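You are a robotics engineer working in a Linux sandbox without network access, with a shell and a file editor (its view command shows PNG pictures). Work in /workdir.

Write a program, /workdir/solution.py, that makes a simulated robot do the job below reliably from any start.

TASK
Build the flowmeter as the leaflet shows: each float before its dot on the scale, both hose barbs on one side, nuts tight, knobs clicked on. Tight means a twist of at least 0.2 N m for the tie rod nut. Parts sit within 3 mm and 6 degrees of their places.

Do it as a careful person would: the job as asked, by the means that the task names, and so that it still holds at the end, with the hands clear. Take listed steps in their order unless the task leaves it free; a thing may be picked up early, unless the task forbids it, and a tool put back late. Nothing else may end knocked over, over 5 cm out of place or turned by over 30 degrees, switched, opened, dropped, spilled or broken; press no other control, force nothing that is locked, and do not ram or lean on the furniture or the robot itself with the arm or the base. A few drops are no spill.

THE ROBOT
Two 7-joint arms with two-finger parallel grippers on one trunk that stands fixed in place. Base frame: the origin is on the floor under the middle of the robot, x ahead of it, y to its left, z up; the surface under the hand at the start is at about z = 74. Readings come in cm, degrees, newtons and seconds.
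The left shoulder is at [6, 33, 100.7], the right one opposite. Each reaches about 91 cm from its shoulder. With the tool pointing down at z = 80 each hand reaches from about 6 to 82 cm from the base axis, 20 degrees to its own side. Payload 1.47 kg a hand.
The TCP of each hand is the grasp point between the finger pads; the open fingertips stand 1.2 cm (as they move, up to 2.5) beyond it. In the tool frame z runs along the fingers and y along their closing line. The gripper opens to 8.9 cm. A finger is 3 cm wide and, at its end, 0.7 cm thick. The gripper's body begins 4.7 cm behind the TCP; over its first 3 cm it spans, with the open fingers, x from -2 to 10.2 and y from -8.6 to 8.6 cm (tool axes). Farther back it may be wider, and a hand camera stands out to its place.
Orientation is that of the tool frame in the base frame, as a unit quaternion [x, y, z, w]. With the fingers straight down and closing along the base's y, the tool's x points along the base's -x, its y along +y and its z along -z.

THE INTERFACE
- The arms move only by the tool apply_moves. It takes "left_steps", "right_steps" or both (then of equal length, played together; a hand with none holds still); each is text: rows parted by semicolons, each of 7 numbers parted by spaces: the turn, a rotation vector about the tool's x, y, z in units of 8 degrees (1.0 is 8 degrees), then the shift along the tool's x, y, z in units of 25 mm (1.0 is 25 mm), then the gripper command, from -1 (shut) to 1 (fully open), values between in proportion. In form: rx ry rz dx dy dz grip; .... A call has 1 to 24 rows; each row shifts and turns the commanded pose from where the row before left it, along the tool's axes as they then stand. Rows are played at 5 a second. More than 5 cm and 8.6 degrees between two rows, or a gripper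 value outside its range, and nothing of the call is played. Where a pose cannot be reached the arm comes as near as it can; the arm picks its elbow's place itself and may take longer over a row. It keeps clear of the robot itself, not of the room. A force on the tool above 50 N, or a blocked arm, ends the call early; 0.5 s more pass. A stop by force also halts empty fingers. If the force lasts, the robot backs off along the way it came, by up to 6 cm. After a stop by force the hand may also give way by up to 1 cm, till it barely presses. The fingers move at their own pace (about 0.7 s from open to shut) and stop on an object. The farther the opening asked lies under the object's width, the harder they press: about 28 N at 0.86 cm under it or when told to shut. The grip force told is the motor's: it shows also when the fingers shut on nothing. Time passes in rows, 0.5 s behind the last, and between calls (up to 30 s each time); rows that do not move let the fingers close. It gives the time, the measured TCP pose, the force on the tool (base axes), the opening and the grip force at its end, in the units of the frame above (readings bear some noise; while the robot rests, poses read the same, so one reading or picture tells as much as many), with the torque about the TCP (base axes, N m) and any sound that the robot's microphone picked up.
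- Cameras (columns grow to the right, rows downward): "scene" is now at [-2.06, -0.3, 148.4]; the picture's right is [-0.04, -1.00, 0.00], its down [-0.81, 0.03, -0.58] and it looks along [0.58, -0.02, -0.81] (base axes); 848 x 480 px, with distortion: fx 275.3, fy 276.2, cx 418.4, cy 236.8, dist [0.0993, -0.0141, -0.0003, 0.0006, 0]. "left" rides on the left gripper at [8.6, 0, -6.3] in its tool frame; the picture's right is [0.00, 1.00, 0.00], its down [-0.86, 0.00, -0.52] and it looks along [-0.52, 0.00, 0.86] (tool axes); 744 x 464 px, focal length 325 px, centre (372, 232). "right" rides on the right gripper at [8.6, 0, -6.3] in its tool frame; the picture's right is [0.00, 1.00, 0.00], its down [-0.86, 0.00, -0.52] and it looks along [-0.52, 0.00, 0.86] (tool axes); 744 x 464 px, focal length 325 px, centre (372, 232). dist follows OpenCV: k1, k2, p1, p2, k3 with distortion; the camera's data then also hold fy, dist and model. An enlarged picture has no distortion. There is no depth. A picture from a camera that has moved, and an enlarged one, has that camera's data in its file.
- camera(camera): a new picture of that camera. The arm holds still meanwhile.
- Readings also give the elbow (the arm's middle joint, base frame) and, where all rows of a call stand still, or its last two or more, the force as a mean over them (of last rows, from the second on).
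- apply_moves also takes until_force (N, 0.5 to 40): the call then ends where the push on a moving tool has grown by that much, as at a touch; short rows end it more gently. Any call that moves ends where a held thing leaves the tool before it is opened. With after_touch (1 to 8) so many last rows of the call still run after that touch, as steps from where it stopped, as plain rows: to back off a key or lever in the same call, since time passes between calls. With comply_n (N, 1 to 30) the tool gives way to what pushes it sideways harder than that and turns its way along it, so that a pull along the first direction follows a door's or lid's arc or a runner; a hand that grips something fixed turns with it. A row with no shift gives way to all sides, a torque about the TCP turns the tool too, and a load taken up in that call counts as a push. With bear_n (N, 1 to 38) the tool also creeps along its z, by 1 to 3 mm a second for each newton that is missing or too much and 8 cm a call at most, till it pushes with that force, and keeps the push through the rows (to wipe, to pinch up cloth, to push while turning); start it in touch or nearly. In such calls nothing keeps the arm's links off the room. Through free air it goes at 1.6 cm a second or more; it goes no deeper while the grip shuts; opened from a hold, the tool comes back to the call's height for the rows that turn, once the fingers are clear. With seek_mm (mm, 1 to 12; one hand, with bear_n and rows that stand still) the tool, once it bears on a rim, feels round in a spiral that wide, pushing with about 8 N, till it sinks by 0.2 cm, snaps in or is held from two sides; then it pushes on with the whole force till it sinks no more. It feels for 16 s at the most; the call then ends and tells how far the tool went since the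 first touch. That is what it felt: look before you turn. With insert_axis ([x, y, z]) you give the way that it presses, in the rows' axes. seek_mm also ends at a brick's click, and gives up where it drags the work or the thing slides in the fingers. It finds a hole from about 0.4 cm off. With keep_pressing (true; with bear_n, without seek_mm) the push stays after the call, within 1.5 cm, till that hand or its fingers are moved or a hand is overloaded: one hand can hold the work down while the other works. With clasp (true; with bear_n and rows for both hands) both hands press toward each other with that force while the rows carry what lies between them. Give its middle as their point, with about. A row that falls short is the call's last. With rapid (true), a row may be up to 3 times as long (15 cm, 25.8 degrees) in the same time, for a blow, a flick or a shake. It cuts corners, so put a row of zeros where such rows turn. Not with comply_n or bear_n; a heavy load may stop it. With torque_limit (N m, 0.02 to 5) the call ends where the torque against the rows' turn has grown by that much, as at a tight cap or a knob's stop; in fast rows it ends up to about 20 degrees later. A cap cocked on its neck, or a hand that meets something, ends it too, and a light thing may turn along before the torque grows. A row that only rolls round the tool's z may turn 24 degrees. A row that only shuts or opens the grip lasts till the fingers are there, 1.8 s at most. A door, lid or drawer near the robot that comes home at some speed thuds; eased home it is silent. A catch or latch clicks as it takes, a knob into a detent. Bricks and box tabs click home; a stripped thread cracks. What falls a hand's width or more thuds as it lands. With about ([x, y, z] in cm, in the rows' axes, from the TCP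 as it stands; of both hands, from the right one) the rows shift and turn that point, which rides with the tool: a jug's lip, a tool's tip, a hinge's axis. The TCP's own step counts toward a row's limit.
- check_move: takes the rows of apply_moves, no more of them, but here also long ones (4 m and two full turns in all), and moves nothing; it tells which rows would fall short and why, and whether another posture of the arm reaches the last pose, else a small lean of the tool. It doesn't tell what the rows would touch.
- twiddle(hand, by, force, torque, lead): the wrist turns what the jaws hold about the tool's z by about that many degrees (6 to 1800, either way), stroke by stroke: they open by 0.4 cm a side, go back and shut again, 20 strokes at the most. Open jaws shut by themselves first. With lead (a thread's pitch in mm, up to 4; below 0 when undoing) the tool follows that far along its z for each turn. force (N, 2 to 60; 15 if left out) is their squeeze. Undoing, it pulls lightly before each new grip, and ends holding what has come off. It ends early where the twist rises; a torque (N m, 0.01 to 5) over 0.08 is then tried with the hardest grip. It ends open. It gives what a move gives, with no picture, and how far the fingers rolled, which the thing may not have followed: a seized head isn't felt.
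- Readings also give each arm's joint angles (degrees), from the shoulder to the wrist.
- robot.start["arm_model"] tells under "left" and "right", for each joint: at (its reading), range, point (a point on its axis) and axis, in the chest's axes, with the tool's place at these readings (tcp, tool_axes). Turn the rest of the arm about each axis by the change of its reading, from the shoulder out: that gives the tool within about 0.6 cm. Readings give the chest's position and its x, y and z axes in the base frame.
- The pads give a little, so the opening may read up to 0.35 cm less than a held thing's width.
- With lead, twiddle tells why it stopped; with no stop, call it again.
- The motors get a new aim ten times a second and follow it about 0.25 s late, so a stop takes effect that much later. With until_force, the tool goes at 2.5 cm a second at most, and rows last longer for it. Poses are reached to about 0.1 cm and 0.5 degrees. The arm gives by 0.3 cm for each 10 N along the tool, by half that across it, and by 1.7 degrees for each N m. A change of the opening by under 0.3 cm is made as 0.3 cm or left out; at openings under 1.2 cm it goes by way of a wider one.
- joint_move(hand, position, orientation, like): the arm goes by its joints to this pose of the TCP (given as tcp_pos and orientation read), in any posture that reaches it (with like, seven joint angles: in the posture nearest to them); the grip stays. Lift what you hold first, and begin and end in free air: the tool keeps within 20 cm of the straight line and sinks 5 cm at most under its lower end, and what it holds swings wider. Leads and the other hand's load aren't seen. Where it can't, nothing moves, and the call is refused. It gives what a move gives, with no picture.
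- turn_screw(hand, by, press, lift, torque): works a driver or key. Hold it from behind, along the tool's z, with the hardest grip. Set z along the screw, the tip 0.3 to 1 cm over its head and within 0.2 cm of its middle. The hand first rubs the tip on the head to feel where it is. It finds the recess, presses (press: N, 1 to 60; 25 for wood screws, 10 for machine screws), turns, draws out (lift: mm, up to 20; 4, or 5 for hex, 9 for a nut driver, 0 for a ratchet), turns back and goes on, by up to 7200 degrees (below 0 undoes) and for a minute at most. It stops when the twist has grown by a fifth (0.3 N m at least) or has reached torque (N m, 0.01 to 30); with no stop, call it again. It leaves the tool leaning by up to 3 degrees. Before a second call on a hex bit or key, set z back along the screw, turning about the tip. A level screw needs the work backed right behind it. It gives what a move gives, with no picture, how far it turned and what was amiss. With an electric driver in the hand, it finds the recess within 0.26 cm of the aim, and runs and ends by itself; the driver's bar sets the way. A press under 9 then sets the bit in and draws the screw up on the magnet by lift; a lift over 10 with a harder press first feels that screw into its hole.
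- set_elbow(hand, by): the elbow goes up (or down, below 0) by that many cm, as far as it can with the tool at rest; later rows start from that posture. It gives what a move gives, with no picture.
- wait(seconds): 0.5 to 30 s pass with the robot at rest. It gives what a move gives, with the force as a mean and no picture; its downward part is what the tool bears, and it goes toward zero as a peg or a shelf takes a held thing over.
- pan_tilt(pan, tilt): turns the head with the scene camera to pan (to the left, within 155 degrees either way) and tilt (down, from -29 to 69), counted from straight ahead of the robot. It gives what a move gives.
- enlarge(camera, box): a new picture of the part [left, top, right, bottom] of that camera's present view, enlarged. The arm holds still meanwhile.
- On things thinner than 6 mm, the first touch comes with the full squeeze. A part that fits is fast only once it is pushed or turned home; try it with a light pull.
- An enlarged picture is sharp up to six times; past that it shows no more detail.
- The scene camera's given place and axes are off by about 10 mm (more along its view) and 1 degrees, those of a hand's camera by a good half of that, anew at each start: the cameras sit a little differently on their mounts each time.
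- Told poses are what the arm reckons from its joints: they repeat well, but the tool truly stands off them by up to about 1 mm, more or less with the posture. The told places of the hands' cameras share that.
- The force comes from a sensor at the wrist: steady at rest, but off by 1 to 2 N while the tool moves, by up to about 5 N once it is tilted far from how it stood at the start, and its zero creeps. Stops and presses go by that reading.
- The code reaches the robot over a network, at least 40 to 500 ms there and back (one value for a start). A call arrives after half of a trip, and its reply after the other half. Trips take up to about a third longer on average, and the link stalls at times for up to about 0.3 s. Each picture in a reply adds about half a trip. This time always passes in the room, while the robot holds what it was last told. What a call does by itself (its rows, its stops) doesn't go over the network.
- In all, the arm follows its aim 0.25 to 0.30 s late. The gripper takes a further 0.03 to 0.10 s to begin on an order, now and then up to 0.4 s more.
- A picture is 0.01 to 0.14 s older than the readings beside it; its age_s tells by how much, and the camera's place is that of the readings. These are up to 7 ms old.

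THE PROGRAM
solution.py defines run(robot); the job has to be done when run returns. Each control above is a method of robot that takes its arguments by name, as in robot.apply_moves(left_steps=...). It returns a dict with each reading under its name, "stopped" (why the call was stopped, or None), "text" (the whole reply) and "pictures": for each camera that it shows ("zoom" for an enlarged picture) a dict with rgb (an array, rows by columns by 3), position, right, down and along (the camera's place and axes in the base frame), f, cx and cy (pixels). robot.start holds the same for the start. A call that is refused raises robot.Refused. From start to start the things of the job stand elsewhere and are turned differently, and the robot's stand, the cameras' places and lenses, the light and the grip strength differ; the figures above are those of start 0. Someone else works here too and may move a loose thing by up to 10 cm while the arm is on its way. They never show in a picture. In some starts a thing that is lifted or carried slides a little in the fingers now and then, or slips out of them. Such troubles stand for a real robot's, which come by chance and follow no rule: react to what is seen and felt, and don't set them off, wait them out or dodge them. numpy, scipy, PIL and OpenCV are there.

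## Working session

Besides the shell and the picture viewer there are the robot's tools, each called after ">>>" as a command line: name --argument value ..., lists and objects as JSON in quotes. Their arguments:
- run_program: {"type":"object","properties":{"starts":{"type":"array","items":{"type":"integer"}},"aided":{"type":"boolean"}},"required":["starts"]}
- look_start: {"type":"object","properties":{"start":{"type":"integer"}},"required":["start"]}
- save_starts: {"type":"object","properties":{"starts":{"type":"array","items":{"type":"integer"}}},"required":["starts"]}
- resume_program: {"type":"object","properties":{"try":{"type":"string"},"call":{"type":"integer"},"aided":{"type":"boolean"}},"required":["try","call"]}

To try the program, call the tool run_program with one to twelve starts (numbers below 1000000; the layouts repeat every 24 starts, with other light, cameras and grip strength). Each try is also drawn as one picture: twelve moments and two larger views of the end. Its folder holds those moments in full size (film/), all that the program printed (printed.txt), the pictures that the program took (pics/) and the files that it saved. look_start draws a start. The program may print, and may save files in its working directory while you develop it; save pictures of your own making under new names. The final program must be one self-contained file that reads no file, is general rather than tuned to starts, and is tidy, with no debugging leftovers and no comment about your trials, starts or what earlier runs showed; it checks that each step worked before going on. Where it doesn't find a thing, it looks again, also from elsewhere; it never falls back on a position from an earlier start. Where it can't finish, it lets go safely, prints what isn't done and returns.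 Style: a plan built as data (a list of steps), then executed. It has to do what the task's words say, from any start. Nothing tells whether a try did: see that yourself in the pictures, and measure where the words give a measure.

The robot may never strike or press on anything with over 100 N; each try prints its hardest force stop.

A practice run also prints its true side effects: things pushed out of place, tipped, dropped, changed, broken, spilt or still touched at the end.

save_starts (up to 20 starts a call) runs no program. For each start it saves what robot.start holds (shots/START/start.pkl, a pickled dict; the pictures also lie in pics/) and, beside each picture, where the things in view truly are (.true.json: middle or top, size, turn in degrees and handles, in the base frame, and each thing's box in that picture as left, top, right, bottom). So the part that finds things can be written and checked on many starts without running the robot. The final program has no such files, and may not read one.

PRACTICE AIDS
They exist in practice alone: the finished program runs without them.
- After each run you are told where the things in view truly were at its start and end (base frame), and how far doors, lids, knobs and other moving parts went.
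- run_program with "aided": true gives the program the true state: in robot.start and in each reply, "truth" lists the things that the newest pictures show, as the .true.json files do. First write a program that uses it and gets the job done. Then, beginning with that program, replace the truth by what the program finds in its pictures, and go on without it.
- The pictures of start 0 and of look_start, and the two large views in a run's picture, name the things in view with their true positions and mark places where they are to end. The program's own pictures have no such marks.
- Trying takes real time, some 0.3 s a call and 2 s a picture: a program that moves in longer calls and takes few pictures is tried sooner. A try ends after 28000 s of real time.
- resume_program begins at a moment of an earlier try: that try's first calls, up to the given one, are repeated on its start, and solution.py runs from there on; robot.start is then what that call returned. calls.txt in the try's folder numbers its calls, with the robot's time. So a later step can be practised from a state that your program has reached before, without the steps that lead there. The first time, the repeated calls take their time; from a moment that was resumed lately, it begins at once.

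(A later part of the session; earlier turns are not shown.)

```bash
cd /workdir && cat src/03* src/04*
```

```text
# ---------------------------------------------------------------- pictures, and shapes fitted to them

class Picture:
    """The pixels of a picture and the maps made from them. white is the table's tint in that camera, if known."""

    def __init__(self, data, white=None):
        self.rgb = np.ascontiguousarray(data["rgb"], dtype=np.uint8)
        self.f, self.centre = float(data["f"]), np.array([data["cx"], data["cy"]], float)
        self.size = np.array(self.rgb.shape[1::-1])
        self.tone = cv2.GaussianBlur(np.log(self.rgb.astype(np.float32) + 20), (0, 0), 0.8)
        red, green, blue = cv2.split(np.log(cv2.GaussianBlur(self.rgb.astype(np.float32), (0, 0), 0.8) + 8))
        self.tint = cv2.merge([red - green, green - blue, (red + green + blue) / 3])
        self.table = self.table_tint(white)
        self.maps = {}

    def table_tint(self, known):
        """The table's redness, yellowness and brightness. It is the warmest of the common pale colours."""
        tints = cv2.blur(self.tint, (5, 5))[::4, ::4].reshape(-1, 3)
        if known is None:
            bright = tints[tints[:, 2] > 4.2]
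            options = grid(spaced(-0.06, 0.3, 0.01), spaced(0, 0.34, 0.01))
            shares = np.array([(np.abs(bright[:, :2] - option) < 0.02).all(1).mean() for option in options])
            best = options[np.argmax(np.minimum(shares, 0.05) ** 2 * np.exp(6 * options.sum(1)))]
            known = np.median(bright[(np.abs(bright[:, :2] - best) < 0.04).all(1)], axis=0)
        alike = (np.abs(tints - known) < (0.05, 0.06, 0.6)).all(1)
        return np.median(tints[alike], axis=0) if alike.mean() > 0.12 else known

    @cached_property
    def colours(self):
        """The colour of each pixel, as one of the flags TAN to GOLD."""
        redder, yellower, brighter = cv2.split(self.tint - self.table.astype(np.float32))
        rules = ((GREEN, (redder < -0.28) & (yellower > -0.2)), (BLUE, yellower < -0.45), (RED, redder > 0.55),
                 (GOLD, yellower > 0.25), (DARK, brighter < -0.85),
                 (TAN, (np.abs(redder) < 0.06) & (np.abs(yellower - 0.02) < 0.1) & (brighter < 0.3)),
                 (WHITE, brighter > 0.22))
        return np.select([rule for _, rule in rules], [colour for colour, _ in rules], GREY).astype(np.uint8)

    def edge_maps(self, slack):
        """For eight directions: how well an edge within slack pixels runs that way."""
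        if slack not in self.maps:
            dx, dy = (cv2.Sobel(self.tone, cv2.CV_32F, *order, scale=1 / 8) for order in ((1, 0), (0, 1)))
            xx, yy, xy = (cv2.GaussianBlur((a * b).sum(2), (0, 0), 1.0) for a, b in ((dx, dx), (dy, dy), (dx, dy)))
            disc = cv2.getStructuringElement(cv2.MORPH_ELLIPSE, (2 * slack + 1,) * 2)
            maps = []
            for angle in np.arange(8) * np.pi / 4:
                energy = np.maximum((xx - yy) * np.cos(angle) + 2 * xy * np.sin(angle) - 0.5 * (xx + yy), 0)
                strength = cv2.dilate(energy / (energy + 0.03 ** 2), disc)
                maps.append(cv2.GaussianBlur(strength, (0, 0), 0.6 * slack + 0.3))
            self.maps[slack] = (maps - 0.5 * np.mean(maps, axis=0)).astype(np.float16)
        return self.maps[slack]


class Camera:
    """A pinhole camera: its pose, focal length, centre and size."""

    def __init__(self, pose, f, centre, size):
        self.pose, self.f, self.centre, self.size = pose, f, centre, size
        self.eye = pose[:3, 3]

    def depth(self, points):
        return (points - self.eye) @ self.pose[:3, 2]

    def project(self, points):
        seen = (points - self.eye) @ self.pose[:3, :3]
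        return self.centre + self.f * seen[..., :2] / np.maximum(seen[..., 2:], 0.5)

    def at_height(self, pixels, height):
        across = (np.asarray(pixels, float) - self.centre) / self.f
        rays = np.concatenate([across, np.ones_like(across[..., :1])], -1) @ self.pose[:3, :3].T
        return self.eye + rays * (height - self.eye[2]) / np.minimum(rays[..., 2:], -1e-3)

    def inside(self, pixels, margin=0.0):
        return np.all((pixels >= margin) & (pixels <= self.size - 1 - margin), axis=-1)

    def scale(self, point):
        """Pixels to the cm at that point."""
        return self.f / np.maximum(self.depth(point), 1.0)

    def silhouette(self, placed, margin=0):
        """The pixels that these (shape, pose) pairs cover."""
        mask = np.zeros(self.size[::-1], np.uint8)
        for shape, pose in placed:
            for hull in shape.hulls:
                points = carry(pose, hull)
                if self.depth(points).min() > 0.6:
                    cv2.fillConvexPoly(mask, cv2.convexHull(np.round(self.project(points)).astype(np.int32)), 1)
        return cv2.dilate(mask, np.ones((2 * margin + 1,) * 2, np.uint8)) > 0

    def lookup(self, image, points):
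        """The image's value at each point, zero outside it."""
        pixels = np.round(self.project(points)).astype(int)
        inside = self.inside(pixels) & (self.depth(points) > 1)
        return image[pixels[..., 1] * inside, pixels[..., 0] * inside] * inside


class View(Camera):
    """A picture, where its camera stood, and the (shape, pose) pairs that may be in the way."""

    def __init__(self, picture, pose, screens=()):
        super().__init__(pose, picture.f, picture.centre, picture.size)
        self.picture, self.screens = picture, list(screens)

    def behind(self, screens):
        return View(self.picture, self.pose, self.screens + list(screens))

    @cached_property
    def colours(self):
        """The picture's colours, zero where a screen is."""
        return self.picture.colours * ~self.silhouette(self.screens, 4)

    def screened(self, points):
        hidden = np.zeros(len(points), bool)
        for shape, pose in self.screens:
            back, live = inverse(pose), np.flatnonzero(~hidden)
            hidden[live] = shape.hides(carry(back, points[live]), carry(back, self.eye))
        return hidden

    def outline(self, shape, pose, spacing=5.0, margin=2.0):
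        """The edge points that should show (in the shape's frame), their pixels and the edges' normals."""
        eye = carry(inverse(pose), self.eye)
        step = max(spacing / self.scale(carry(pose, shape.middle)), shape.radius / 100)
        points, directions, marked = shape.edges(eye, step)
        placed = carry(pose, points)
        pixels = self.project(placed)
        along = self.project(placed + 0.01 * directions @ pose[:3, :3].T) - pixels
        keep = np.flatnonzero(self.inside(pixels, margin) & (self.depth(placed) > 2)
                              & (np.linalg.norm(along, axis=1) > 0.002 * self.scale(placed)))
        keep = keep[~shape.hides(points[keep], eye, np.where(marked[keep], 0.45, 0.03))]
        keep = keep[~self.screened(placed[keep])]
        return points[keep], pixels[keep], unit(along[keep, ::-1] * (1, -1))

    def nearest_edges(self, pixels, normals, reach):
        """How far along each normal the likeliest edge lies, and how clear it is (0 to 1)."""
        if not len(pixels):
            return np.zeros(0), np.zeros(0)
        offsets = np.arange(-np.ceil(reach) - 2, np.ceil(reach) + 2.1, 0.5)
        beside = normals[:, None, None, ::-1] * (1, -1) * np.arange(-2, 3)[:, None]
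        places = pixels[:, None, None] + normals[:, None, None] * offsets[:, None, None] + beside
        profile = cv2.remap(self.picture.tone, places.reshape(len(pixels), -1, 2).astype(np.float32), None,
                            cv2.INTER_LINEAR, borderMode=cv2.BORDER_REPLICATE).reshape(len(pixels), -1, 5, 3).mean(2)
        slope = np.linalg.norm(profile[:, 2:] - profile[:, :-2], axis=2)
        before, here, after, offsets = slope[:, :-2], slope[:, 1:-1], slope[:, 2:], offsets[2:-2]
        clear = np.where((here >= before) & (here > after), np.clip((here - 0.012) / (here + 0.04), 0, 1), 0)
        best = np.argmax(clear * np.sqrt(here) * np.exp(-2 * (offsets / reach) ** 2), axis=1)
        pick = np.arange(len(pixels)), best
        bend = np.minimum(before[pick] - 2 * here[pick] + after[pick], -1e-9)
        return offsets[best] + np.clip(0.25 * (before[pick] - after[pick]) / bend, -0.5, 0.5), clear[pick]

    def support(self, shape, pose):
        """How many points of the shape's edges the picture shows in place, and how many were tested."""
        _, pixels, normals = self.outline(shape, pose)
        slack = 0.6 + 0.04 * self.scale(carry(pose, shape.middle))
        offset, clear = self.nearest_edges(pixels, normals, 2 * slack)
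        return (np.minimum(2.5 * clear, 1) * np.exp(-0.5 * (offset / slack) ** 4)).sum(), len(pixels)


def align(scene, spread, reaches, start=None):
    """Fits numbers to pictures. scene(numbers) lists (view, shape, pose); spread is their doubt about zero."""
    spread = np.asarray(spread, float)
    numbers = np.zeros(len(spread)) if start is None else np.array(start, float)
    for reach in reaches:
        matches = []
        for view, shape, pose in scene(numbers):
            points, pixels, normals = view.outline(shape, pose)
            offset, clear = view.nearest_edges(pixels, normals, reach)
            matches.append((points, normals, (pixels * normals).sum(1) + offset, clear))

        def misfit(numbers):
            return np.concatenate([(view.project(carry(pose, points)) * normals).sum(1) - found for
                                   (view, _, pose), (points, normals, found, _) in zip(scene(numbers), matches)])

        error, clear = misfit(numbers), np.concatenate([match[3] for match in matches])
        slopes = np.column_stack([(misfit(numbers + 1e-3 * step) - error) / 1e-3 for step in np.eye(len(spread))])
        change = np.zeros(len(spread))
        for width in np.linspace(0.6, 0.25, 6) * reach:
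            weighted = slopes.T * clear / (1 + ((error + slopes @ change) / width) ** 2) ** 2 / 4
            change = -np.linalg.solve(weighted @ slopes + np.diag(spread ** -2),
                                      weighted @ error + numbers / spread ** 2)
        numbers += change
    return numbers


def edge_scores(view, shape, pose, motions, slack):
    """How well the shape's edges meet the picture's after each of many small motions in its frame."""
    points, _, normals = view.outline(shape, pose, spacing=max(4, 1.5 * slack), margin=-20)
    if len(points) < 8:
        return np.zeros(len(motions))
    thin = len(points) // 250 + 1
    way = np.round(np.arctan2(normals[::thin, 1], normals[::thin, 0]) * 8 / np.pi).astype(int) % 8
    maps, scores = view.picture.edge_maps(slack), []
    for some in np.array_split(pose @ motions, len(motions) // 2000 + 1):
        moved = np.round(view.project(carry(some, points[::thin]))).astype(int)
        inside = view.inside(moved)
        scores.append((maps[way, moved[..., 1] * inside, moved[..., 0] * inside] * inside).sum(1, dtype=float))
    return np.concatenate(scores) * thin


@dataclass
class Fit:
    pose: np.ndarray
    support: float  # the share of the tested edge points that were found in place
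    tested: int


def judge(views, shape, pose):
    found, tested = np.sum([view.support(shape, pose) for view in views], axis=0)
    return Fit(pose, found / (tested + 3), int(tested))


def fit(views, shape, guess, doubt, play=(0,) * 6, pivot=None, tries=3):
    """The pose near the guess that the views show.

    doubt and play hold three shifts and three turns in the pivot's frame: the first are searched through, the second
    only adjusted at the end.
    """
    doubt, spread = np.asarray(doubt, float), np.maximum(doubt, play)
    free = np.flatnonzero(spread)
    inner = shift(*shape.middle) if pivot is None else inverse(guess) @ pivot
    lever = np.radians(0.7 * np.linalg.norm(shape.corners - inner[:3, 3], axis=1).max())
    pixels = max(view.scale(carry(guess, shape.middle)) for view in views) * np.repeat([1, lever], 3)
    slack = next(s for s in (2, 3, 4, 6, 9, 13, 20, 30, 50, 200) if np.prod(doubt * pixels // (1.5 * s) * 2 + 1) < 9000)
    twists = grid(*(np.linspace(-d, d, 2 * n + 1) * (n > 0) for d, n in
                    zip(doubt, (doubt * pixels // (1.5 * slack)).astype(int))))
    scores = sum(edge_scores(view, shape, guess, inner @ nudges(twists) @ inverse(inner), slack) for view in views)
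    scores *= 1 - 0.1 * ((twists[:, free] / spread[free]) ** 2).mean(1)
    reaches = [reach for reach in (22, 14, 9, 6, 4) if reach <= 2 * slack] + [3, 2.5, 2]

    def posed(numbers):
        return guess @ inner @ nudge(np.bincount(free, numbers, 6)) @ inverse(inner)

    fits, enough = [], 0.8 * scores.max()
    while not fits or len(fits) < tries and scores.max() > max(enough, 0):
        start = twists[np.argmax(scores)]
        scores[(np.abs(twists - start) * pixels).max(1) < 3.2 * slack] = -1
        numbers = align(lambda n: [(view, shape, posed(n)) for view in views], spread[free], reaches, start[free])
        fits.append(judge(views, shape, posed(numbers)))
    return max(fits, key=lambda found: found.support)


def calibrate(shots):
    """Where a hand's camera sits in the tool frame, from (picture, opening) pairs that show the fingers."""
    picture, opening = shots[0]
    rough = fit([View(picture, MOUNT)], fingers(opening), np.eye(4), (1.2, 1.2, 1.5, 0, 0, 0), pivot=MOUNT)
    start = np.append((inverse(rough.pose @ MOUNT) @ MOUNT)[:3, 3], np.zeros(3))
    numbers = align(lambda n: [(View(picture, MOUNT @ nudge(n)), fingers(opening), np.eye(4))
                               for picture, opening in shots], (0.7, 0.7, 1, 1, 1, 1), (9, 6, 4, 3, 3, 2, 2), start)
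    mount = MOUNT @ nudge(numbers)
    return mount, judge([View(shots[-1][0], mount)], fingers(shots[-1][1]), np.eye(4)).support


# ---------------------------------------------------------------- finding things

CELL = 0.75
GROUND_SHAPE = (220, 320)
GROUND = grid(CELL * np.arange(GROUND_SHAPE[0]) - 35, CELL * np.arange(GROUND_SHAPE[1]) - 120, [TABLE])
FLAT_DOUBT = np.array([1.0, 1.0, 0, 0, 0, 3.0])


def placed(things):
    return [(thing.kind.shape, thing.pose) for thing in things]


def likely_poses(views, kind, cells, count):
    """Poses on the given cells of the ground at which the colours best suit a large thing."""
    headings = np.arange(0, 360 / len(kind.headings), 6)
    scores = np.ones((len(headings), len(cells)))
    for points, colours in kind.patches:
        heights, layer = np.unique(points[:, 2], return_inverse=True)
        seen = np.array([[view.lookup(view.colours, GROUND + height * Z) for height in heights] for view in views])
        shares = ((((seen & colours) > 0).sum(0) + 0.12) / ((seen > 0).sum(0) + 0.3)).astype(np.float32)
        for score, heading in zip(scores, headings):
            steps = np.round(carry(turn(Z, heading), points) / CELL).astype(int)
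            offsets = layer * len(GROUND) + steps[:, 0] * GROUND_SHAPE[1] + steps[:, 1]
            score *= np.take(shares, cells + offsets[:, None], mode="clip").mean(0)
    poses = []
    for _ in range(count):
        way, cell = np.unravel_index(np.argmax(scores), scores.shape)
        poses.append(flat(*GROUND[cells[cell]], headings[way]))
        near = np.linalg.norm(GROUND[cells] - GROUND[cells[cell]], axis=1) < 2.5
        scores[np.ix_(np.abs(wrap(headings - headings[way])) < 20, near)] = 0
    return poses


def showing(views, kind, pose):
    """In how many of the views, in shares, a thing shows the colour that tells which way round it stands."""
    points, colours = kind.tell
    return sum(((view.lookup(view.picture.colours, carry(pose, points)) & colours) > 0).mean() for view in views)


def without_glare(colours):
    """The colours, with the white patches that shine on brass counted as gold."""
    count, labels = cv2.connectedComponents((colours == WHITE).astype(np.uint8))
    grown = cv2.dilate(labels.astype(np.float32), np.ones((9, 9))).astype(int)
    ring = (grown > 0) & (labels == 0)
    golden = np.bincount(grown[ring], colours[ring] == GOLD, count) / (np.bincount(grown[ring], minlength=count) + 1)
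    return np.where(golden[labels] > 0.3, GOLD, colours).astype(np.uint8)


def blobs(view):
    """The small round parts that stand out from the table, each as (thing standing upright, pixels of its hull)."""
    found, colours = [], without_glare(view.colours)
    disc = cv2.getStructuringElement(cv2.MORPH_ELLIPSE, (3, 3))
    grain = int(max(1, 0.12 * view.scale(view.at_height(view.size / 2, TABLE))))
    for colour in (GREEN, BLUE, RED, GOLD, NEUTRAL):
        mask = cv2.morphologyEx(((colours & colour) > 0).astype(np.uint8), cv2.MORPH_OPEN, disc, iterations=grain)
        for contour in cv2.findContours(mask, cv2.RETR_EXTERNAL, cv2.CHAIN_APPROX_SIMPLE)[0]:
            hull = cv2.convexHull(contour)
            moments = cv2.moments(hull)
            if moments["m00"] < 10:
                continue
            pixel = np.array([moments["m10"], moments["m01"]]) / moments["m00"]
            inner = colours[cv2.fillConvexPoly(np.zeros_like(mask), hull, 1) > 0]
            hue = colour if colour != NEUTRAL else WHITE if (inner == WHITE).mean() > 0.15 else DARK
            things = [Thing(kind, frame(view.at_height(pixel, TABLE + kind.shape.middle[2]) - kind.shape.middle))
                      for kind in SMALL if kind.colour == hue]
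            area = moments["m00"] + cv2.arcLength(hull, True) / 2
            misfits = [np.log(area / cv2.contourArea(cv2.convexHull(view.project(
                carry(thing.pose, thing.kind.shape.hulls[0])).astype(np.float32)))) for thing in things]
            best = int(np.argmin(np.abs(misfits)))
            thing, scale = things[best], view.scale(things[best].middle)
            if not -0.9 < misfits[best] < 0.9 or scale < 3.5:
                continue
            rim = np.vstack([segment(a, b, 2)[0] for a, b in zip(hull[:, 0], np.roll(hull[:, 0], 1, 0))])
            ring = view.at_height(rim + unit(rim - pixel) * (2 + 0.6 * scale), TABLE)
            if (view.lookup(view.colours, ring) == TAN).mean() > 0.55:
                found.append((thing, hull))
                blank = pixel + (hull[:, 0] - pixel) * 1.2 + unit(hull[:, 0] - pixel) * 2
                cv2.fillConvexPoly(colours, np.round(blank).astype(np.int32), 0)
    return found


def resting(kind, stance, x, y, heading=0.0):
    """The pose of a round part that stands (0), lies (90) or stands on its head (180) with its middle over x, y."""
    height = kind.shape.high[0] if stance == 90 else kind.shape.middle[2]
    return flat(x, y, TABLE + height, heading) @ turn(Y, stance) @ frame(-kind.shape.middle)


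def stance_of(pose):
    return 90 * round(angle_between(pose[:3, 2], Z) / 90)


def examine(view, thing, hull):
    """Which part a blob in a close view is, and how it rests. Gives (kind, fit), or None."""
    blob = cv2.fillConvexPoly(np.zeros(view.size[::-1], np.uint8), hull, 1) > 0
    pixel, results = view.project(thing.middle), []

    def overlap(kind, pose):
        covered = view.silhouette([(kind.shape, pose)])
        return (covered & blob).sum() / (covered | blob).sum()

    for kind in (kind for kind in SMALL if kind.colour == thing.kind.colour):
        for stance, odds in ((0, 0.03), (180, 0.0), (90, -0.03)):
            spot = view.at_height(pixel, carry(resting(kind, stance, 0, 0), kind.shape.middle)[2])[:2]
            guesses = [resting(kind, stance, *spot, heading) for heading in range(0, 360 if stance == 90 else 1, 20)]
            guess = max(guesses, key=lambda pose: overlap(kind, pose))
            if overlap(kind, guess) < 0.35:
                continue
            pivot = frame(carry(guess, kind.shape.middle))
            for flip in (0, 180) if stance == 90 else (0,):
                start = pivot @ turn(Z, flip) @ inverse(pivot) @ guess
                found = fit([view], kind.shape, start, (0.6, 0.6, 0, 0, 0, 16 * (stance == 90)),
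                            (0, 0, 0.08, 0, 0, 0), pivot, tries=2)
                results.append((found.support + 0.4 * overlap(kind, found.pose) + odds, kind, found))
    _, kind, found = max(results, key=lambda result: result[0], default=(0, None, None))
    return (kind, found) if found and found.support > 0.4 else None


class Bench:
    """What is known of the table and of the things on it."""

    def __init__(self):
        self.things = []
        self.bare = np.zeros(len(GROUND), bool)
        self.rim = np.array([[0, 0, 1e3]])
        self.dots = {}  # for each column, the float that the scale's dot asks for

    def one(self, kind):
        return next((thing for thing in self.things if thing.kind is kind), None)

    def loose(self, kind):
        return [thing for thing in self.things if thing.kind is kind and not thing.seat
                and not any(other.lost for other in (thing, thing.on) if other)]

    def riders(self, thing):
        return [other for other in self.things if other.on is thing]

    def whole(self, thing):
        """The shape of a thing together with all that stands on it."""
        return thing.kind.shape.joined([(rider.kind.shape, inverse(thing.pose) @ rider.pose)
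                                        for rider in self.riders(thing)])

    def move(self, thing, pose):
        for rider in self.riders(thing):
            rider.pose = pose @ inverse(thing.pose) @ rider.pose
        thing.pose, thing.lost = pose, False

    def inland(self, points):
        """How far inside the table's rim each point lies."""
        return -(points[..., :2] @ self.rim[:, :2].T + self.rim[:, 2]).max(-1)

    def cloud(self, without=()):
        return np.vstack([np.zeros((0, 3))] + [carry(thing.pose, thing.kind.shape.cloud)
                                               for thing in self.things if thing not in without])

    def update(self, views):
        """Takes in wide views of the table as it is now."""
        for view in views:
            self.bare |= (view.lookup(view.colours, GROUND) == TAN) & (view.scale(GROUND) > 3.5)
        solid = cv2.morphologyEx(self.bare.reshape(GROUND_SHAPE).astype(np.uint8), cv2.MORPH_OPEN, np.ones((4, 4)))
        _, labels, stats, _ = cv2.connectedComponentsWithStats(solid)
        if len(stats) < 2:
            return
        self.rim = ConvexHull(GROUND[labels.ravel() == 1 + np.argmax(stats[1:, cv2.CC_STAT_AREA]), :2]).equations
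        for kind in LARGE:
            self.locate(kind, views)
        for view in views:
            self.note_small(view)
        if self.loose(SCALE) and not self.dots:
            self.read_scale(self.one(SCALE), views)

    def read_scale(self, scale, views):
        seen = np.array([view.lookup(view.picture.colours, carry(scale.pose, DOTS + offset))
                         for view in views for offset in grid((-0.3, 0, 0.3), [0], (-0.3, 0, 0.3))])
        votes = np.array([(seen == kind.colour).sum(0) for kind in FLOATS])
        if votes.max(0).min() >= 4 and len(set(votes.argmax(0))) == len(FLOATS):
            self.dots = {x: FLOATS[index] for x, index in zip(COLUMNS, votes.argmax(0))}

    def locate(self, kind, views):
        """Confirms a large thing where it was, or else searches for it."""
        known = self.one(kind)
        if known and known.seat:
            return
        others = [thing for thing in self.things if not thing.kind.colour and not thing.lost
                  and known not in (thing, thing.on or thing)]
        views = [view.behind(placed(others)) for view in views]
        shape = self.whole(known) if known else kind.shape.joined([(held.shape, pose) for held, pose in kind.holds])
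        if known and not known.lost:
            found = fit(views, shape, known.pose, FLAT_DOUBT / 2, tries=1)
            if found.support > 0.5 and found.tested > 150:
                self.move(known, found.pose)
            if found.support > 0.4 or found.tested < 150:
                return
            known.lost = True
        fits = []
        for guess in likely_poses(views, kind, np.flatnonzero(self.inland(GROUND) > -3), 3):
            rough = fit(views, shape, guess, 1.5 * FLAT_DOUBT, tries=2)
            fits += [fit(views, shape, rough.pose @ turn(Z, heading), FLAT_DOUBT / 2, tries=1)
                     for heading in kind.headings[1:] if not kind.tell] + [rough]
            if max(found.support for found in fits) > 0.7:
                break
        found = max(fits, key=lambda found: found.support * min(1, found.tested / 150))
        lead = showing(views, kind, found.pose) - showing(views, kind, found.pose @ turn(Z, 180)) if kind.tell else 1
        log("locate", kind.name, *fits, round(lead, 2))  # DEV
        if found.support < 0.5 or found.tested < 150 or abs(lead) < 0.45:
            return
        pose = found.pose @ turn(Z, 180 * (lead < 0))
        if known:
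            self.move(known, pose)
        else:
            thing = Thing(kind, pose)
            self.things += [thing] + [Thing(held, pose @ place, thing) for held, place in kind.holds]

    def note_small(self, view):
        """Forgets the small parts whose places the view shows bare, and notes those that it shows. Gives its blobs."""
        view = view.behind(placed(thing for thing in self.things if not thing.kind.colour and not thing.lost))
        found = [(thing, hull) for thing, hull in blobs(view) if self.inland(thing.middle) > 0.5]
        for thing in [thing for thing in self.things if thing.kind.colour and not thing.on]:
            core = thing.middle + grid((-0.3, 0, 0.3), (-0.3, 0, 0.3), [0])
            if (view.lookup(view.colours, core) == TAN).all() and view.scale(thing.middle) > 3.5:
                self.things.remove(thing)
        noted = []
        for thing, hull in found:
            same = [other for other in self.things if other.kind.colour and not other.on
                    and np.linalg.norm(other.middle - thing.middle) < 1.6]
            if not (same and same[0].kind.colour == thing.kind.colour
                    and np.linalg.norm(same[0].middle - thing.middle) < 0.6):
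                self.things = [other for other in self.things if other not in same] + [thing]
                same = [thing]
            noted.append((same[0], hull))
        return noted
```

```bash
cd /workdir && cat src/05* src/06*
```

```text
# ---------------------------------------------------------------- the arm's joints

JOINT_MARGIN = 8.0
FULL_STRETCH = 63.5


class Chain:
    """The joints of one arm. Postures are arrays of seven angles; all methods take many at once."""

    def __init__(self, model, chest):
        self.at, self.range = np.array(model["at"]), np.array(model["range"])
        self.points = carry(chest, model["point"])
        self.axes = unit(np.array(model["axis"]) @ chest[:3, :3].T)
        self.tool = chest @ frame(model["tcp"], Rotation.from_matrix(np.transpose(model["tool_axes"])).as_matrix())
        self.shoulder = self.points[0]
        self.cross = np.array([np.cross(np.eye(3), axis) for axis in self.axes])

    def forward(self, postures):
        """The tool's poses, and each joint's point and axis."""
        count = len(postures)
        rotation, offset = np.tile(np.eye(3), (count, 1, 1)), np.zeros((count, 3))
        points, axes = np.empty((count, 7, 3)), np.empty((count, 7, 3))
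        angles = np.radians(postures - self.at)[..., None, None]
        for k, cross in enumerate(self.cross):
            points[:, k], axes[:, k] = rotation @ self.points[k] + offset, rotation @ self.axes[k]
            rotation = rotation @ (np.eye(3) + np.sin(angles[:, k]) * cross + (1 - np.cos(angles[:, k])) * cross @ cross)
            offset = points[:, k] - rotation @ self.points[k]
        poses = np.tile(np.eye(4), (count, 1, 1))
        poses[:, :3, :3], poses[:, :3, 3] = rotation, offset
        return poses @ self.tool, points, axes

    def solve(self, poses, seeds=None):
        """Postures with the elbow up for these poses, and the strain of each: infinite if it is out of reach."""
        poses = np.asarray(poses).reshape(-1, 4, 4)
        if seeds is None:
            away = poses[:, :3, 3] - 20 * poses[:, :3, 2] - self.shoulder
            postures = np.tile([0.0, 10.0, 0.0, 100.0, 0.0, 80.0, 0.0], (len(poses), 1))
            postures[:, 0] = np.degrees(np.arctan2(away[:, 1], away[:, 0])) * np.sign(self.axes[0, 2])
            tool, _, axes = self.forward(postures)
            wanted = poses[:, :3, 0]
            postures[:, 6] = np.degrees(np.arctan2((np.cross(tool[:, :3, 0], wanted) * axes[:, 6]).sum(1),
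                                                   (tool[:, :3, 0] * wanted).sum(1)))
        else:
            postures = np.array(np.broadcast_to(seeds, (len(poses), 7)), float)
        low, high = self.range[:, 0] + JOINT_MARGIN, self.range[:, 1] - JOINT_MARGIN
        for count in range(30):
            tool, points, axes = self.forward(postures)
            error = np.hstack([poses[:, :3, 3] - tool[:, :3, 3], 20 * np.radians(rotation_vector(
                poses[:, :3, :3] @ tool[:, :3, :3].transpose(0, 2, 1)))])
            size = np.linalg.norm(error, axis=1)
            if size.max() < 0.02 and count > 5:
                break
            slopes = np.concatenate([np.cross(axes, tool[:, None, :3, 3] - points), 20 * axes], axis=2)
            back = slopes @ np.linalg.inv(slopes.transpose(0, 2, 1) @ slopes + 2 * np.eye(6))
            pull = -np.radians(postures) * (0, 0, 0.6, 0, 0.15, 0, 0) * (count < 18 and seeds is None)
            wish = error * np.minimum(1, 15 / (size + 1e-9))[:, None] - np.einsum("nji,nj->ni", slopes, pull)
            postures += np.degrees(np.clip(np.einsum("nji,ni->nj", back, wish) + pull, -0.5, 0.5))
            postures[:, 6] = wrap(postures[:, 6])
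            postures[:, :6] = np.clip(postures[:, :6], low[:6], high[:6])
        stretch = np.linalg.norm(points[:, 4] - self.shoulder, axis=1)
        spare = np.minimum(postures - low, high - postures)
        strain = 2 * (np.maximum(stretch - 55, 0) / 8) ** 2 + (np.maximum(1 - spare[:, 3:] / 45, 0) ** 2).sum(1)
        reached = (size < 0.1) & (stretch < FULL_STRETCH) & (spare[:, 6] > 15)
        return postures, np.where(reached, strain + (postures[:, 4] / 90) ** 2, np.inf)


# ---------------------------------------------------------------- planning

SPINS = np.array([turn(Z, angle) for angle in range(0, 360, 15)])
LOOK_HEIGHT, ROD_LOOK_HEIGHT = 4.5, 7.0
SIDESTEPS = np.vstack([[0, 0]] + [circle(radius, 0, 100)[0][:, :2] for radius in (3, 6, 10, 15)])
PAD_EDGE = np.vstack([grid(spaced(-1.57, 1.57, 0.3), [0], [0]), grid((-1.57, 1.57), [0], spaced(-3, 0, 0.3))])


@dataclass
class Goal:
    """A part is to be let go in one of these poses. It comes from above. The other fields are as for a Seat."""
    poses: np.ndarray
    level: float = TABLE
    rim: float = np.inf
    lean: float = 65.0
    firm: bool = True
    push: float = 3.0
    entry: float = 0.4  # how far it goes down after it meets what takes it
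    slack: float = 1.0  # how much higher it may come to rest
    seat: Seat = None

    @property
    def hover(self):
        return self.entry + 2.2


@dataclass
class Transfer:
    """One hand takes a thing at the pose pick, carries it in the pose hold, and lets it go at the pose place."""
    cost: float
    arm: "Arm"
    thing: Thing
    hold: np.ndarray
    pick: np.ndarray
    place: np.ndarray
    goal: Goal


@dataclass
class Course:
    """A tow of the base: the rod's x, the bearing and the length. Things in the way must first leave the ground."""
    rod: float
    bearing: float
    length: float
    arm: "Arm"
    grip: np.ndarray
    in_the_way: list
    ground: np.ndarray


def spun(kind, pose):
    """The poses that are the same to a part and leave the fingers' closing line level."""
    poses = pose @ SPINS if kind.round else pose[None]
    return poses[np.abs(poses[:, 2, 1]) < max(0.2, np.abs(poses[:, 2, 1]).min() + 0.01)]


def seat_goal(seat, base):
    entry = seat.mouth - seat.place[2] - seat.drop
    return Goal(spun(seat.kind, base @ shift(*seat.place) @ shift(z=seat.drop)), base[2, 3] + seat.level, seat.rim,
                seat.lean, seat.firm, seat.push, entry, np.clip(0.45 * entry, 0.3, 0.45), seat)


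def lean_of(poses):
    return np.degrees(np.arccos(np.clip(-poses[..., 2, 2], -1, 1)))


def alike(poses, pose, angle):
    """Which of the poses are near that pose and turned from it by less than the angle."""
    return ((np.linalg.norm(poses[:, :3, 3] - pose[:3, 3], axis=1) < 9)
            & (np.linalg.norm(rotation_vector(inverse(pose) @ poses), axis=1) < angle))


class Space:
    """The room that things, the table and the robot's shoulders leave to an arm."""

    def __init__(self, bench, arms, without=()):
        self.things = bench.cloud(without)
        column = cylinder(10, 62, 108).surface(2.5)
        self.cloud = np.vstack([self.things] + [column + arm.chain.shoulder * (1, 1, 0) for arm in arms])

    def gap(self, shape, pose, above=-np.inf, within=3.0):
        """How near a shape comes to anything that is higher than above."""
        points = self.cloud[(np.linalg.norm(self.cloud - carry(pose, shape.middle), axis=1) < shape.radius + within)
                            & (self.cloud[:, 2] > above)]
        points = (points - pose[:3, 3]) @ pose[:3, :3]
        points = points[np.all((points > shape.low - within) & (points < shape.high + within), axis=1)]
        to_table = carry(pose, shape.corners)[:, 2].min() - TABLE if above < TABLE - 1 else within
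        return min(shape.distance(points).min(initial=within), to_table)

    def arm_gap(self, chain, posture):
        """How near the forearm and the wrist come to things or to the table."""
        joints = chain.forward(posture[None])[1][0]
        centres = joints[4] + spaced(0, 1, 0.34)[:, None] * (joints[3] - joints[4])
        to_things = np.linalg.norm(self.things[::5, None] - centres, axis=2).min(initial=20)
        return min(to_things, centres[:, 2].min() - TABLE) - 6.5

    def at_work(self, pose, opening):
        """The hand's least gap where it comes straight down to work. The fingers may come close to what is below."""
        tips = carry(pose, fingers(opening).corners)[:, 2].min()
        return min(self.gap(fingers(opening), pose, above=tips - 0.05), self.gap(BODY, pose) - 0.6)

    def under_way(self, pose, opening, load):
        """The least gap of the hand and of what it holds."""
        shapes = [(fingers(opening), pose), (BODY, pose)] + ([(load.kind.shape, pose @ load.pose)] if load else [])
        return min(self.gap(shape, at) for shape, at in shapes)

    def sight(self, eye, focus):
        """A cost for things near a line of sight, and for a line that is nearly level."""
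        ray, offsets = unit(eye - focus), self.things - focus
        along = offsets @ ray
        amid = (along > 2.2) & (along < np.linalg.norm(eye - focus))
        miss = np.linalg.norm(offsets[amid] - along[amid, None] * ray, axis=1).min(initial=2.0)
        return (2 - miss) ** 2 + (max(0, angle_between(ray, Z) - 65) / 12) ** 2


@dataclass
class Site:
    """Where a hand is to work: its opening, from how much higher it looks first, at what, and an easy lean."""
    opening: float
    raised: float
    focus: np.ndarray
    easy_lean: float

    @classmethod
    def of_thing(cls, thing):
        return cls(thing.kind.release, LOOK_HEIGHT, carry(thing.pose, np.mean(thing.kind.zone) * Z), 35)

    @classmethod
    def of_goal(cls, goal, kind):
        return cls(kind.release, goal.hover, goal.poses[0, :3, 3] + goal.entry * Z, 22)

    def rate(self, arm, poses, shunned):
        """Postures for these poses of the hand, and their costs. Poses near shunned ones cost more."""
        postures, costs = np.zeros((len(poses), 7)), np.full(len(poses), np.inf)
        near = np.linalg.norm(carry(poses, [-24.7 * Z])[:, 0] - arm.chain.shoulder, axis=1) < FULL_STRETCH + 8
        if near.any():
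            postures[near], low = arm.chain.solve(poses[near])
            costs[near] = (low + arm.chain.solve(shift(z=self.raised) @ poses[near], postures[near])[1]) / 2
        costs += (lean_of(poses) / self.easy_lean) ** 2 + 0.15 * (lean_of(poses) > 3) + 25 * np.abs(poses[:, 2, 1])
        costs += 0.002 * np.abs(postures[:, 6] - arm.posture[6]) + 0.6 * ~alike(poses, arm.aim, 5)
        return postures, costs + 2.0 * sum(alike(poses, pose, 35) for pose in shunned)

    def cheapest(self, space, arm, poses, postures, costs, bound):
        """The best of these poses once the hand's room and view are counted, as (cost, pose)."""
        best = (bound, None)
        for index in np.argsort(costs):
            if costs[index] >= best[0]:
                break
            gap, eye = space.at_work(poses[index], self.opening), (poses[index] @ MOUNT)[:3, 3] + self.raised * Z
            cost = costs[index] + 2.5 * max(0, 1.2 - gap) ** 2 + space.sight(eye, self.focus) if gap > 0.05 else np.inf
            if cost < best[0] and space.arm_gap(arm.chain, postures[index]) > 1.5:
                best = (cost, poses[index])
        return best


def best_hold(kind, pitch, limits):
    """The hold with that pitch that gets the most of a part between the pads, and that length.

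    Each limit (the part's pose, level, rim) keeps the pads above that level within rim of the part's axis.
    """
    pitched = turn(Y, 180 + pitch)
    tips = grid(spaced(-1.6, 1.6, 0.08), [0], spaced(kind.zone[0] - 0.8, kind.zone[1] + 0.6, 0.05))
    edges = tips[:, None] + carry(pitched, PAD_EDGE)
    free = np.ones(len(tips), bool)
    for pose, level, rim in limits:
        free &= ((edges @ pose[2, :3] + pose[2, 3] > level + 0.17) | (np.abs(edges[..., 0]) > rim)).all(1)
    axis = (grid([0], [0], spaced(*kind.zone, 0.05)) - tips[:, None]) @ pitched[:3, :3]
    covered = (np.abs(axis[..., 0]) < 1.35) & (axis[..., 2] < -0.1) & (axis[..., 2] > -3.6)
    lengths = 0.05 * covered.sum(1) * free
    middles = (axis * covered[..., None]).sum(1) / np.maximum(covered.sum(1), 1)[:, None]
    best = np.argmax(np.minimum(lengths, 1) + 0.3 * lengths - 0.2 * np.abs(middles[:, 0]) + 0.05 * middles[:, 2])
    return inverse(frame(tips[best]) @ pitched @ shift(z=-fingertip(kind.width))), lengths[best]


def grips(thing, goal):
    """The ways to hold a thing for a goal, each as (cost, hold, the hand's poses at the start, those at the goal)."""
    kind, starts = thing.kind, spun(thing.kind, thing.pose)
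    if kind in (SCALE, GUARD):
        starts = np.array([thing.pose @ turn(X, roll) for roll in (0, -4.5, 4.5)])
    for flip, pitch in grid((0,) if kind.round else (0, 180), np.arange(-180, 180, 7.5)):
        facing = turn(Z, flip) @ turn(Y, 180 + pitch)
        begin, end = starts[lean_of(starts @ facing) < 65], goal.poses[lean_of(goal.poses @ facing) < goal.lean]
        if not len(begin) or not len(end):
            continue
        hold, length = best_hold(kind, pitch, [(begin[0] @ turn(Z, flip), TABLE, np.inf),
                                               (end[0] @ turn(Z, flip), goal.level, goal.rim)])
        for offset in kind.offsets if length > 0.28 else ():
            held = hold @ turn(Z, flip) @ shift(-offset)
            if BODY.distance(carry(held, kind.shape.cloud)).min() > 0.5:
                cost = 2 * max(0, 1 - length) + 0.1 * abs(offset)
                yield cost, held, begin @ inverse(held), end @ inverse(held)


def plan_route(space, arm, goal, opening):
    """Legs, each a list of poses, that take the hand from where it is to the goal: up, across and down."""
    def gap(pose):
        return space.under_way(pose, opening, arm.load)

    def climb(pose, posture, height):
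        """A pose at that height that is reached in a straight line, and its posture."""
        rise, need = max(0.0, height - pose[2, 3]), np.clip(gap(pose) - 0.35, 0.05, 1.2)
        vias = np.array([shift(*offset, rise) @ pose for offset in SIDESTEPS])
        postures, strain = arm.chain.solve(vias, posture)
        for index in np.argsort(strain + np.linalg.norm(SIDESTEPS, axis=1) / 2)[:min(12, np.isfinite(strain).sum())]:
            shares = spaced(0, 1, 1.5 / (apart(pose, vias[index])[0] + 1e-3))[1:]
            if gap(vias[index]) > 2 and all(gap(between(pose, vias[index], share)) > need for share in shares):
                return vias[index], postures[index]
        return None

    end, strain = arm.chain.solve(goal)
    if np.isinf(strain[0]):
        raise Setback("a pose is out of reach")
    lowest = max(goal[2, 3], arm.aim[2, 3]) if arm.load else TABLE + ROD_TOP + 5
    for height in lowest + np.array([0, 2, 4, 6, 8, 11, 14, 17, 21, 26]):
        up, down = climb(arm.aim, arm.posture, height), climb(goal, end[0], height)
        if not up or not down:
            continue
        postures = up[1] + spaced(0, 1, 3 / (np.abs(down[1] - up[1]).max() + 1))[1:, None] * (down[1] - up[1])
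        across = list(arm.chain.forward(postures)[0])[:-1]
        if all(gap(pose) > 2 for pose in across) and all(space.arm_gap(arm.chain, q) > 2 for q in postures[::3]):
            return [[up[0]], across + [down[0]], [goal]]
    raise Setback("there is no free way for the hand")


def tow(rod, bearing, length):
    """How the base moves when the rod at x = rod is drawn along a straight way: the rest follows like a trailer."""
    lag = np.degrees(2 * np.arctan(np.tan(np.radians(bearing / 2)) * np.exp(-length / 12.5)))
    return flat(rod, 0, 0, bearing) @ shift(length * np.sign(rod)) @ turn(Z, -lag) @ shift(-rod)


TOW_LENGTHS = np.arange(2, 21, 2)
TOWS = grid(RODS, range(-105, 106, 15), TOW_LENGTHS)
TOW_MOTIONS = np.array([tow(*row) for row in TOWS])
FOOTPRINT = Box((-11, 11), (-5, 5), (-1, 1))


class Planner:
    """Chooses hands, holds and poses. It avoids hand poses near the shunned ones, which have led to setbacks."""

    def __init__(self, bench, arms):
        self.bench, self.arms, self.shunned = bench, arms, []

    def space(self, *without):
        return Space(self.bench, self.arms, without)

    def nearest_arm(self, point):
        return min(self.arms, key=lambda arm: np.linalg.norm(arm.chain.shoulder - point))

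    def transfer(self, thing, goal, bound=25.0):
        """The best way for one hand to bring a thing to a goal, or None."""
        ways, best, options = list(grips(thing, goal)), None, []
        if not ways:
            return None
        space, start, end = self.space(thing), Site.of_thing(thing), Site.of_goal(goal, thing.kind)
        for arm in self.arms:
            rated = []
            for site, column in ((start, 2), (end, 3)):
                poses = np.concatenate([way[column] for way in ways])
                cuts = np.cumsum([len(way[column]) for way in ways])[:-1]
                rated.append(zip(*(np.split(values, cuts) for values in (poses, *site.rate(arm, poses, self.shunned)))))
            options += [(way[0] + 0.4 * arm.parked, arm, way[1], *ends) for way, *ends in zip(ways, *rated)]
        options.sort(key=lambda option: option[0] + option[3][2].min() + option[4][2].min())
        for cost, arm, hold, picks, places in options:
            if cost + picks[2].min() + places[2].min() >= bound:
                break
            placing, place = end.cheapest(space, arm, *places, bound - cost - picks[2].min())
            if place is not None:
                picking, pick = start.cheapest(space, arm, *picks, bound - cost - placing)
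                if pick is not None:
                    bound = cost + placing + picking
                    best = Transfer(bound, arm, thing, hold, pick, place, goal)
        return best

    def placing(self, arm, goal):
        """The best pose in which a hand lets go of its load at a goal, or None."""
        poses, site = goal.poses @ inverse(arm.load.pose), Site.of_goal(goal, arm.load.kind)
        poses = poses[lean_of(poses) < goal.lean + 10]
        if len(poses):
            return site.cheapest(self.space(), arm, poses, *site.rate(arm, poses, self.shunned), np.inf)[1]
        return None

    def lookout(self, arm, point):
        """A pose of the hand for a close look at a point."""
        poses = np.concatenate([frame(point + 2.5 * Z) @ SPINS @ turn(Y, 180 + pitch) @ shift(z=-2.5)
                                for pitch in (-30, -15, 0, 15, 30)])
        site = Site(arm.opening, 0.0, point, 35)
        _, pose = site.cheapest(self.space(), arm, poses, *site.rate(arm, poses, self.shunned + [arm.aim]), np.inf)
        if pose is None:
            raise Setback("there is no room for a close look")
        return pose

    # -- halts on the table

    def halts(self, thing, stance, toward, keep_out=np.zeros((0, 3)), drop=0.0):
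        """Goals on bare parts of the table where a thing may be put down on its way to a point, the handiest first."""
        bench, shape = self.bench, thing.kind.shape
        spots = GROUND[bench.bare & (bench.inland(GROUND) > 3)][::5]
        headings = range(0, 360 if stance == 90 or not thing.kind.round else 1, 30)
        poses = np.array([resting(thing.kind, stance, 0, 0, heading) for heading in headings])
        spine = carry(poses, grid(spaced(shape.low[0], shape.high[0], 3), [0], [0])) + spots[:, None, None]
        taken = cKDTree(np.vstack([bench.cloud([thing])[::3], keep_out])[:, :2])
        room = np.minimum(taken.query(spine[..., :2])[0] - shape.high[1], bench.inland(spine) - 2).min(-1)
        costs = 0.3 * np.maximum(0, 8 - room.max(1)) ** 1.5 + 0.02 * np.linalg.norm(spots - thing.middle, axis=1)
        for point in (thing.middle, toward):
            costs += ((np.linalg.norm((spots - self.nearest_arm(point).chain.shoulder)[:, :2], axis=1) - 50) / 12) ** 2
        costs[room.max(1) < 2] = np.inf
        for _ in range(8):
            if np.isfinite(costs).any():
                best = np.argmin(costs)
                costs[np.linalg.norm(spots - spots[best], axis=1) < 6] = np.inf
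                roomy = shift(*spots[best, :2], drop) @ poses[room[best] >= np.clip(room[best].max() - 1, 2, 4)]
                yield Goal(np.concatenate([spun(thing.kind, pose) for pose in roomy]), firm=not drop)

    def detour(self, thing, goal):
        """A transfer on the table after which a part can be brought to its goal, or None."""
        now, was = stance_of(thing.pose), thing.pose
        if thing.kind in (SCALE, GUARD):
            return None
        for stance, drop in {0: [(0, 0.0)], 90: [(90, 0.0), (0, 0.7)], 180: [(90, 0.7), (180, 0.0)]}[now]:
            for halt in self.halts(thing, stance, goal.poses[0, :3, 3], drop=drop):
                options, groups = [], min(6, len(halt.poses)) if stance == 90 or not thing.kind.round else 1
                for poses in np.array_split(halt.poses, groups):
                    if first := self.transfer(thing, replace(halt, poses=poses)):
                        thing.pose = shift(z=-drop) @ first.place @ first.hold
                        second = self.transfer(thing, goal)
                        thing.pose = was
                        if second or now == 180:
                            options.append((first.cost + (second.cost if second else 25), first))
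                if options:
                    return min(options, key=lambda option: option[0])[1]
        return None

    def clearing(self, thing, toward, keep_out):
        """A transfer that takes a thing off the ground that is to be kept free, or None."""
        transfers = (self.transfer(thing, halt) for halt in self.halts(thing, stance_of(thing.pose), toward, keep_out))
        return next(filter(None, transfers), None)

    # -- drawing the base within reach

    def remoteness(self, poses):
        """For poses of the base: a cost for its rods, columns and slots being far from the arms that serve them."""
        def beyond(points, reach, source=None):
            away = [np.linalg.norm((carry(poses, points) - arm.chain.shoulder)[..., :2], axis=-1)
                    for arm in ([self.nearest_arm(source.middle)] if source else self.arms)]
            return (np.maximum(np.min(away, axis=0) - reach, 0) ** 2).sum(-1)

        return (beyond(grid(RODS, [0], [0]), 61.5) + beyond(grid(COLUMNS, [0], [0]), 72, self.bench.one(RACK))
                + beyond(grid([0], (-SLOT, SLOT), [0]), 64, self.bench.one(STAND)))

    def tow_series(self, base):
        """Series of one or two rows of TOWS that are worth their effort, the best first, with the things they sweep."""
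        others = [thing for thing in self.bench.things if thing is not base and not thing.on]
        outlines = [1.5 * np.unique(np.round(carry(thing.pose, thing.kind.shape.cloud) * (1, 1, 0) / 1.5), axis=0)
                    for thing in others]
        points, firsts = np.vstack(outlines) + TABLE * Z, np.cumsum([0] + [len(outline) for outline in outlines[:-1]])
        tolls = np.array([5 if thing.kind.colour else 12 if thing.kind is BLOCK else 1e4 for thing in others])

        def gaps(poses):
            return np.minimum.reduceat(FOOTPRINT.distance(carry(inverse(poses), points)), firsts, axis=-1)

        def onward(pose, swept):
            """For each tow from a pose: where the base ends, the things swept by then, and the cost of both."""
            poses = pose @ TOW_MOTIONS
            over_the_rim = self.bench.inland(carry(poses, FOOTPRINT.surface(30))).min(1) < 1.5
            hits = np.column_stack([gaps(poses) < margins, over_the_rim]).reshape(-1, len(TOW_LENGTHS), len(others) + 1)
            hits = np.logical_or.accumulate(hits, axis=1).reshape(len(poses), -1)
            swept = swept | hits[:, :-1]
            return poses, swept, self.remoteness(poses) + swept @ tolls + 1e4 * hits[:, -1]

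        margins = np.minimum([10 if thing.kind is LEAFLET else 2.5 for thing in others], gaps(base.pose) - 0.5)
        series, efforts, worth = [], 3 + 0.1 * TOWS[:, 2], self.remoteness(base.pose) - 3
        for first, (pose, swept, cost) in enumerate(zip(*onward(base.pose, False))):
            if swept @ tolls + efforts[first] < worth and cost < 1e4:
                _, both, costs = onward(pose, swept)
                second = np.argmin(costs + efforts)
                series += [(cost + efforts[first], [first], swept),
                           (costs[second] + efforts[first] + efforts[second], [first, second], both[second])]
        return [(TOWS[rows], [thing for thing, hit in zip(others, swept) if hit])
                for cost, rows, swept in sorted(series, key=lambda entry: entry[0]) if cost < worth]

    def course(self, base):
        """The next tow that brings the base nearer, or None if there is no need or no way."""
        space = self.space()
        for tows, swept in self.tow_series(base)[:20]:
            rod = Thing(ROD, base.pose @ shift(tows[0, 0]))
            way = carry(base.pose @ tow(*tows[0]), tows[0, 0] * X) - rod.pose[:3, 3]
            poses = np.concatenate([begin for _, _, begin, _ in grips(rod, Goal(spun(ROD, rod.pose), lean=50))])
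            site, options = replace(Site.of_thing(rod), raised=ROD_LOOK_HEIGHT), []
            for arm in self.arms:
                postures, costs = site.rate(arm, poses, self.shunned)
                costs += site.rate(arm, shift(*way) @ poses, ())[1]
                options.append((*site.cheapest(space, arm, poses, postures, costs, 30.0), arm))
            _, grip, arm = min(options, key=lambda option: option[0])
            if grip is not None:
                passed = [base.pose]
                for x, bearing, length in tows:
                    passed += [passed[-1] @ tow(x, bearing, part) for part in spaced(0, length, 2)]
                ground = carry(np.array(passed), FOOTPRINT.surface(2.0) * (1.1, 1.2, 0)).reshape(-1, 3)
                return Course(*tows[0], arm, grip, swept, ground)
        return None
```

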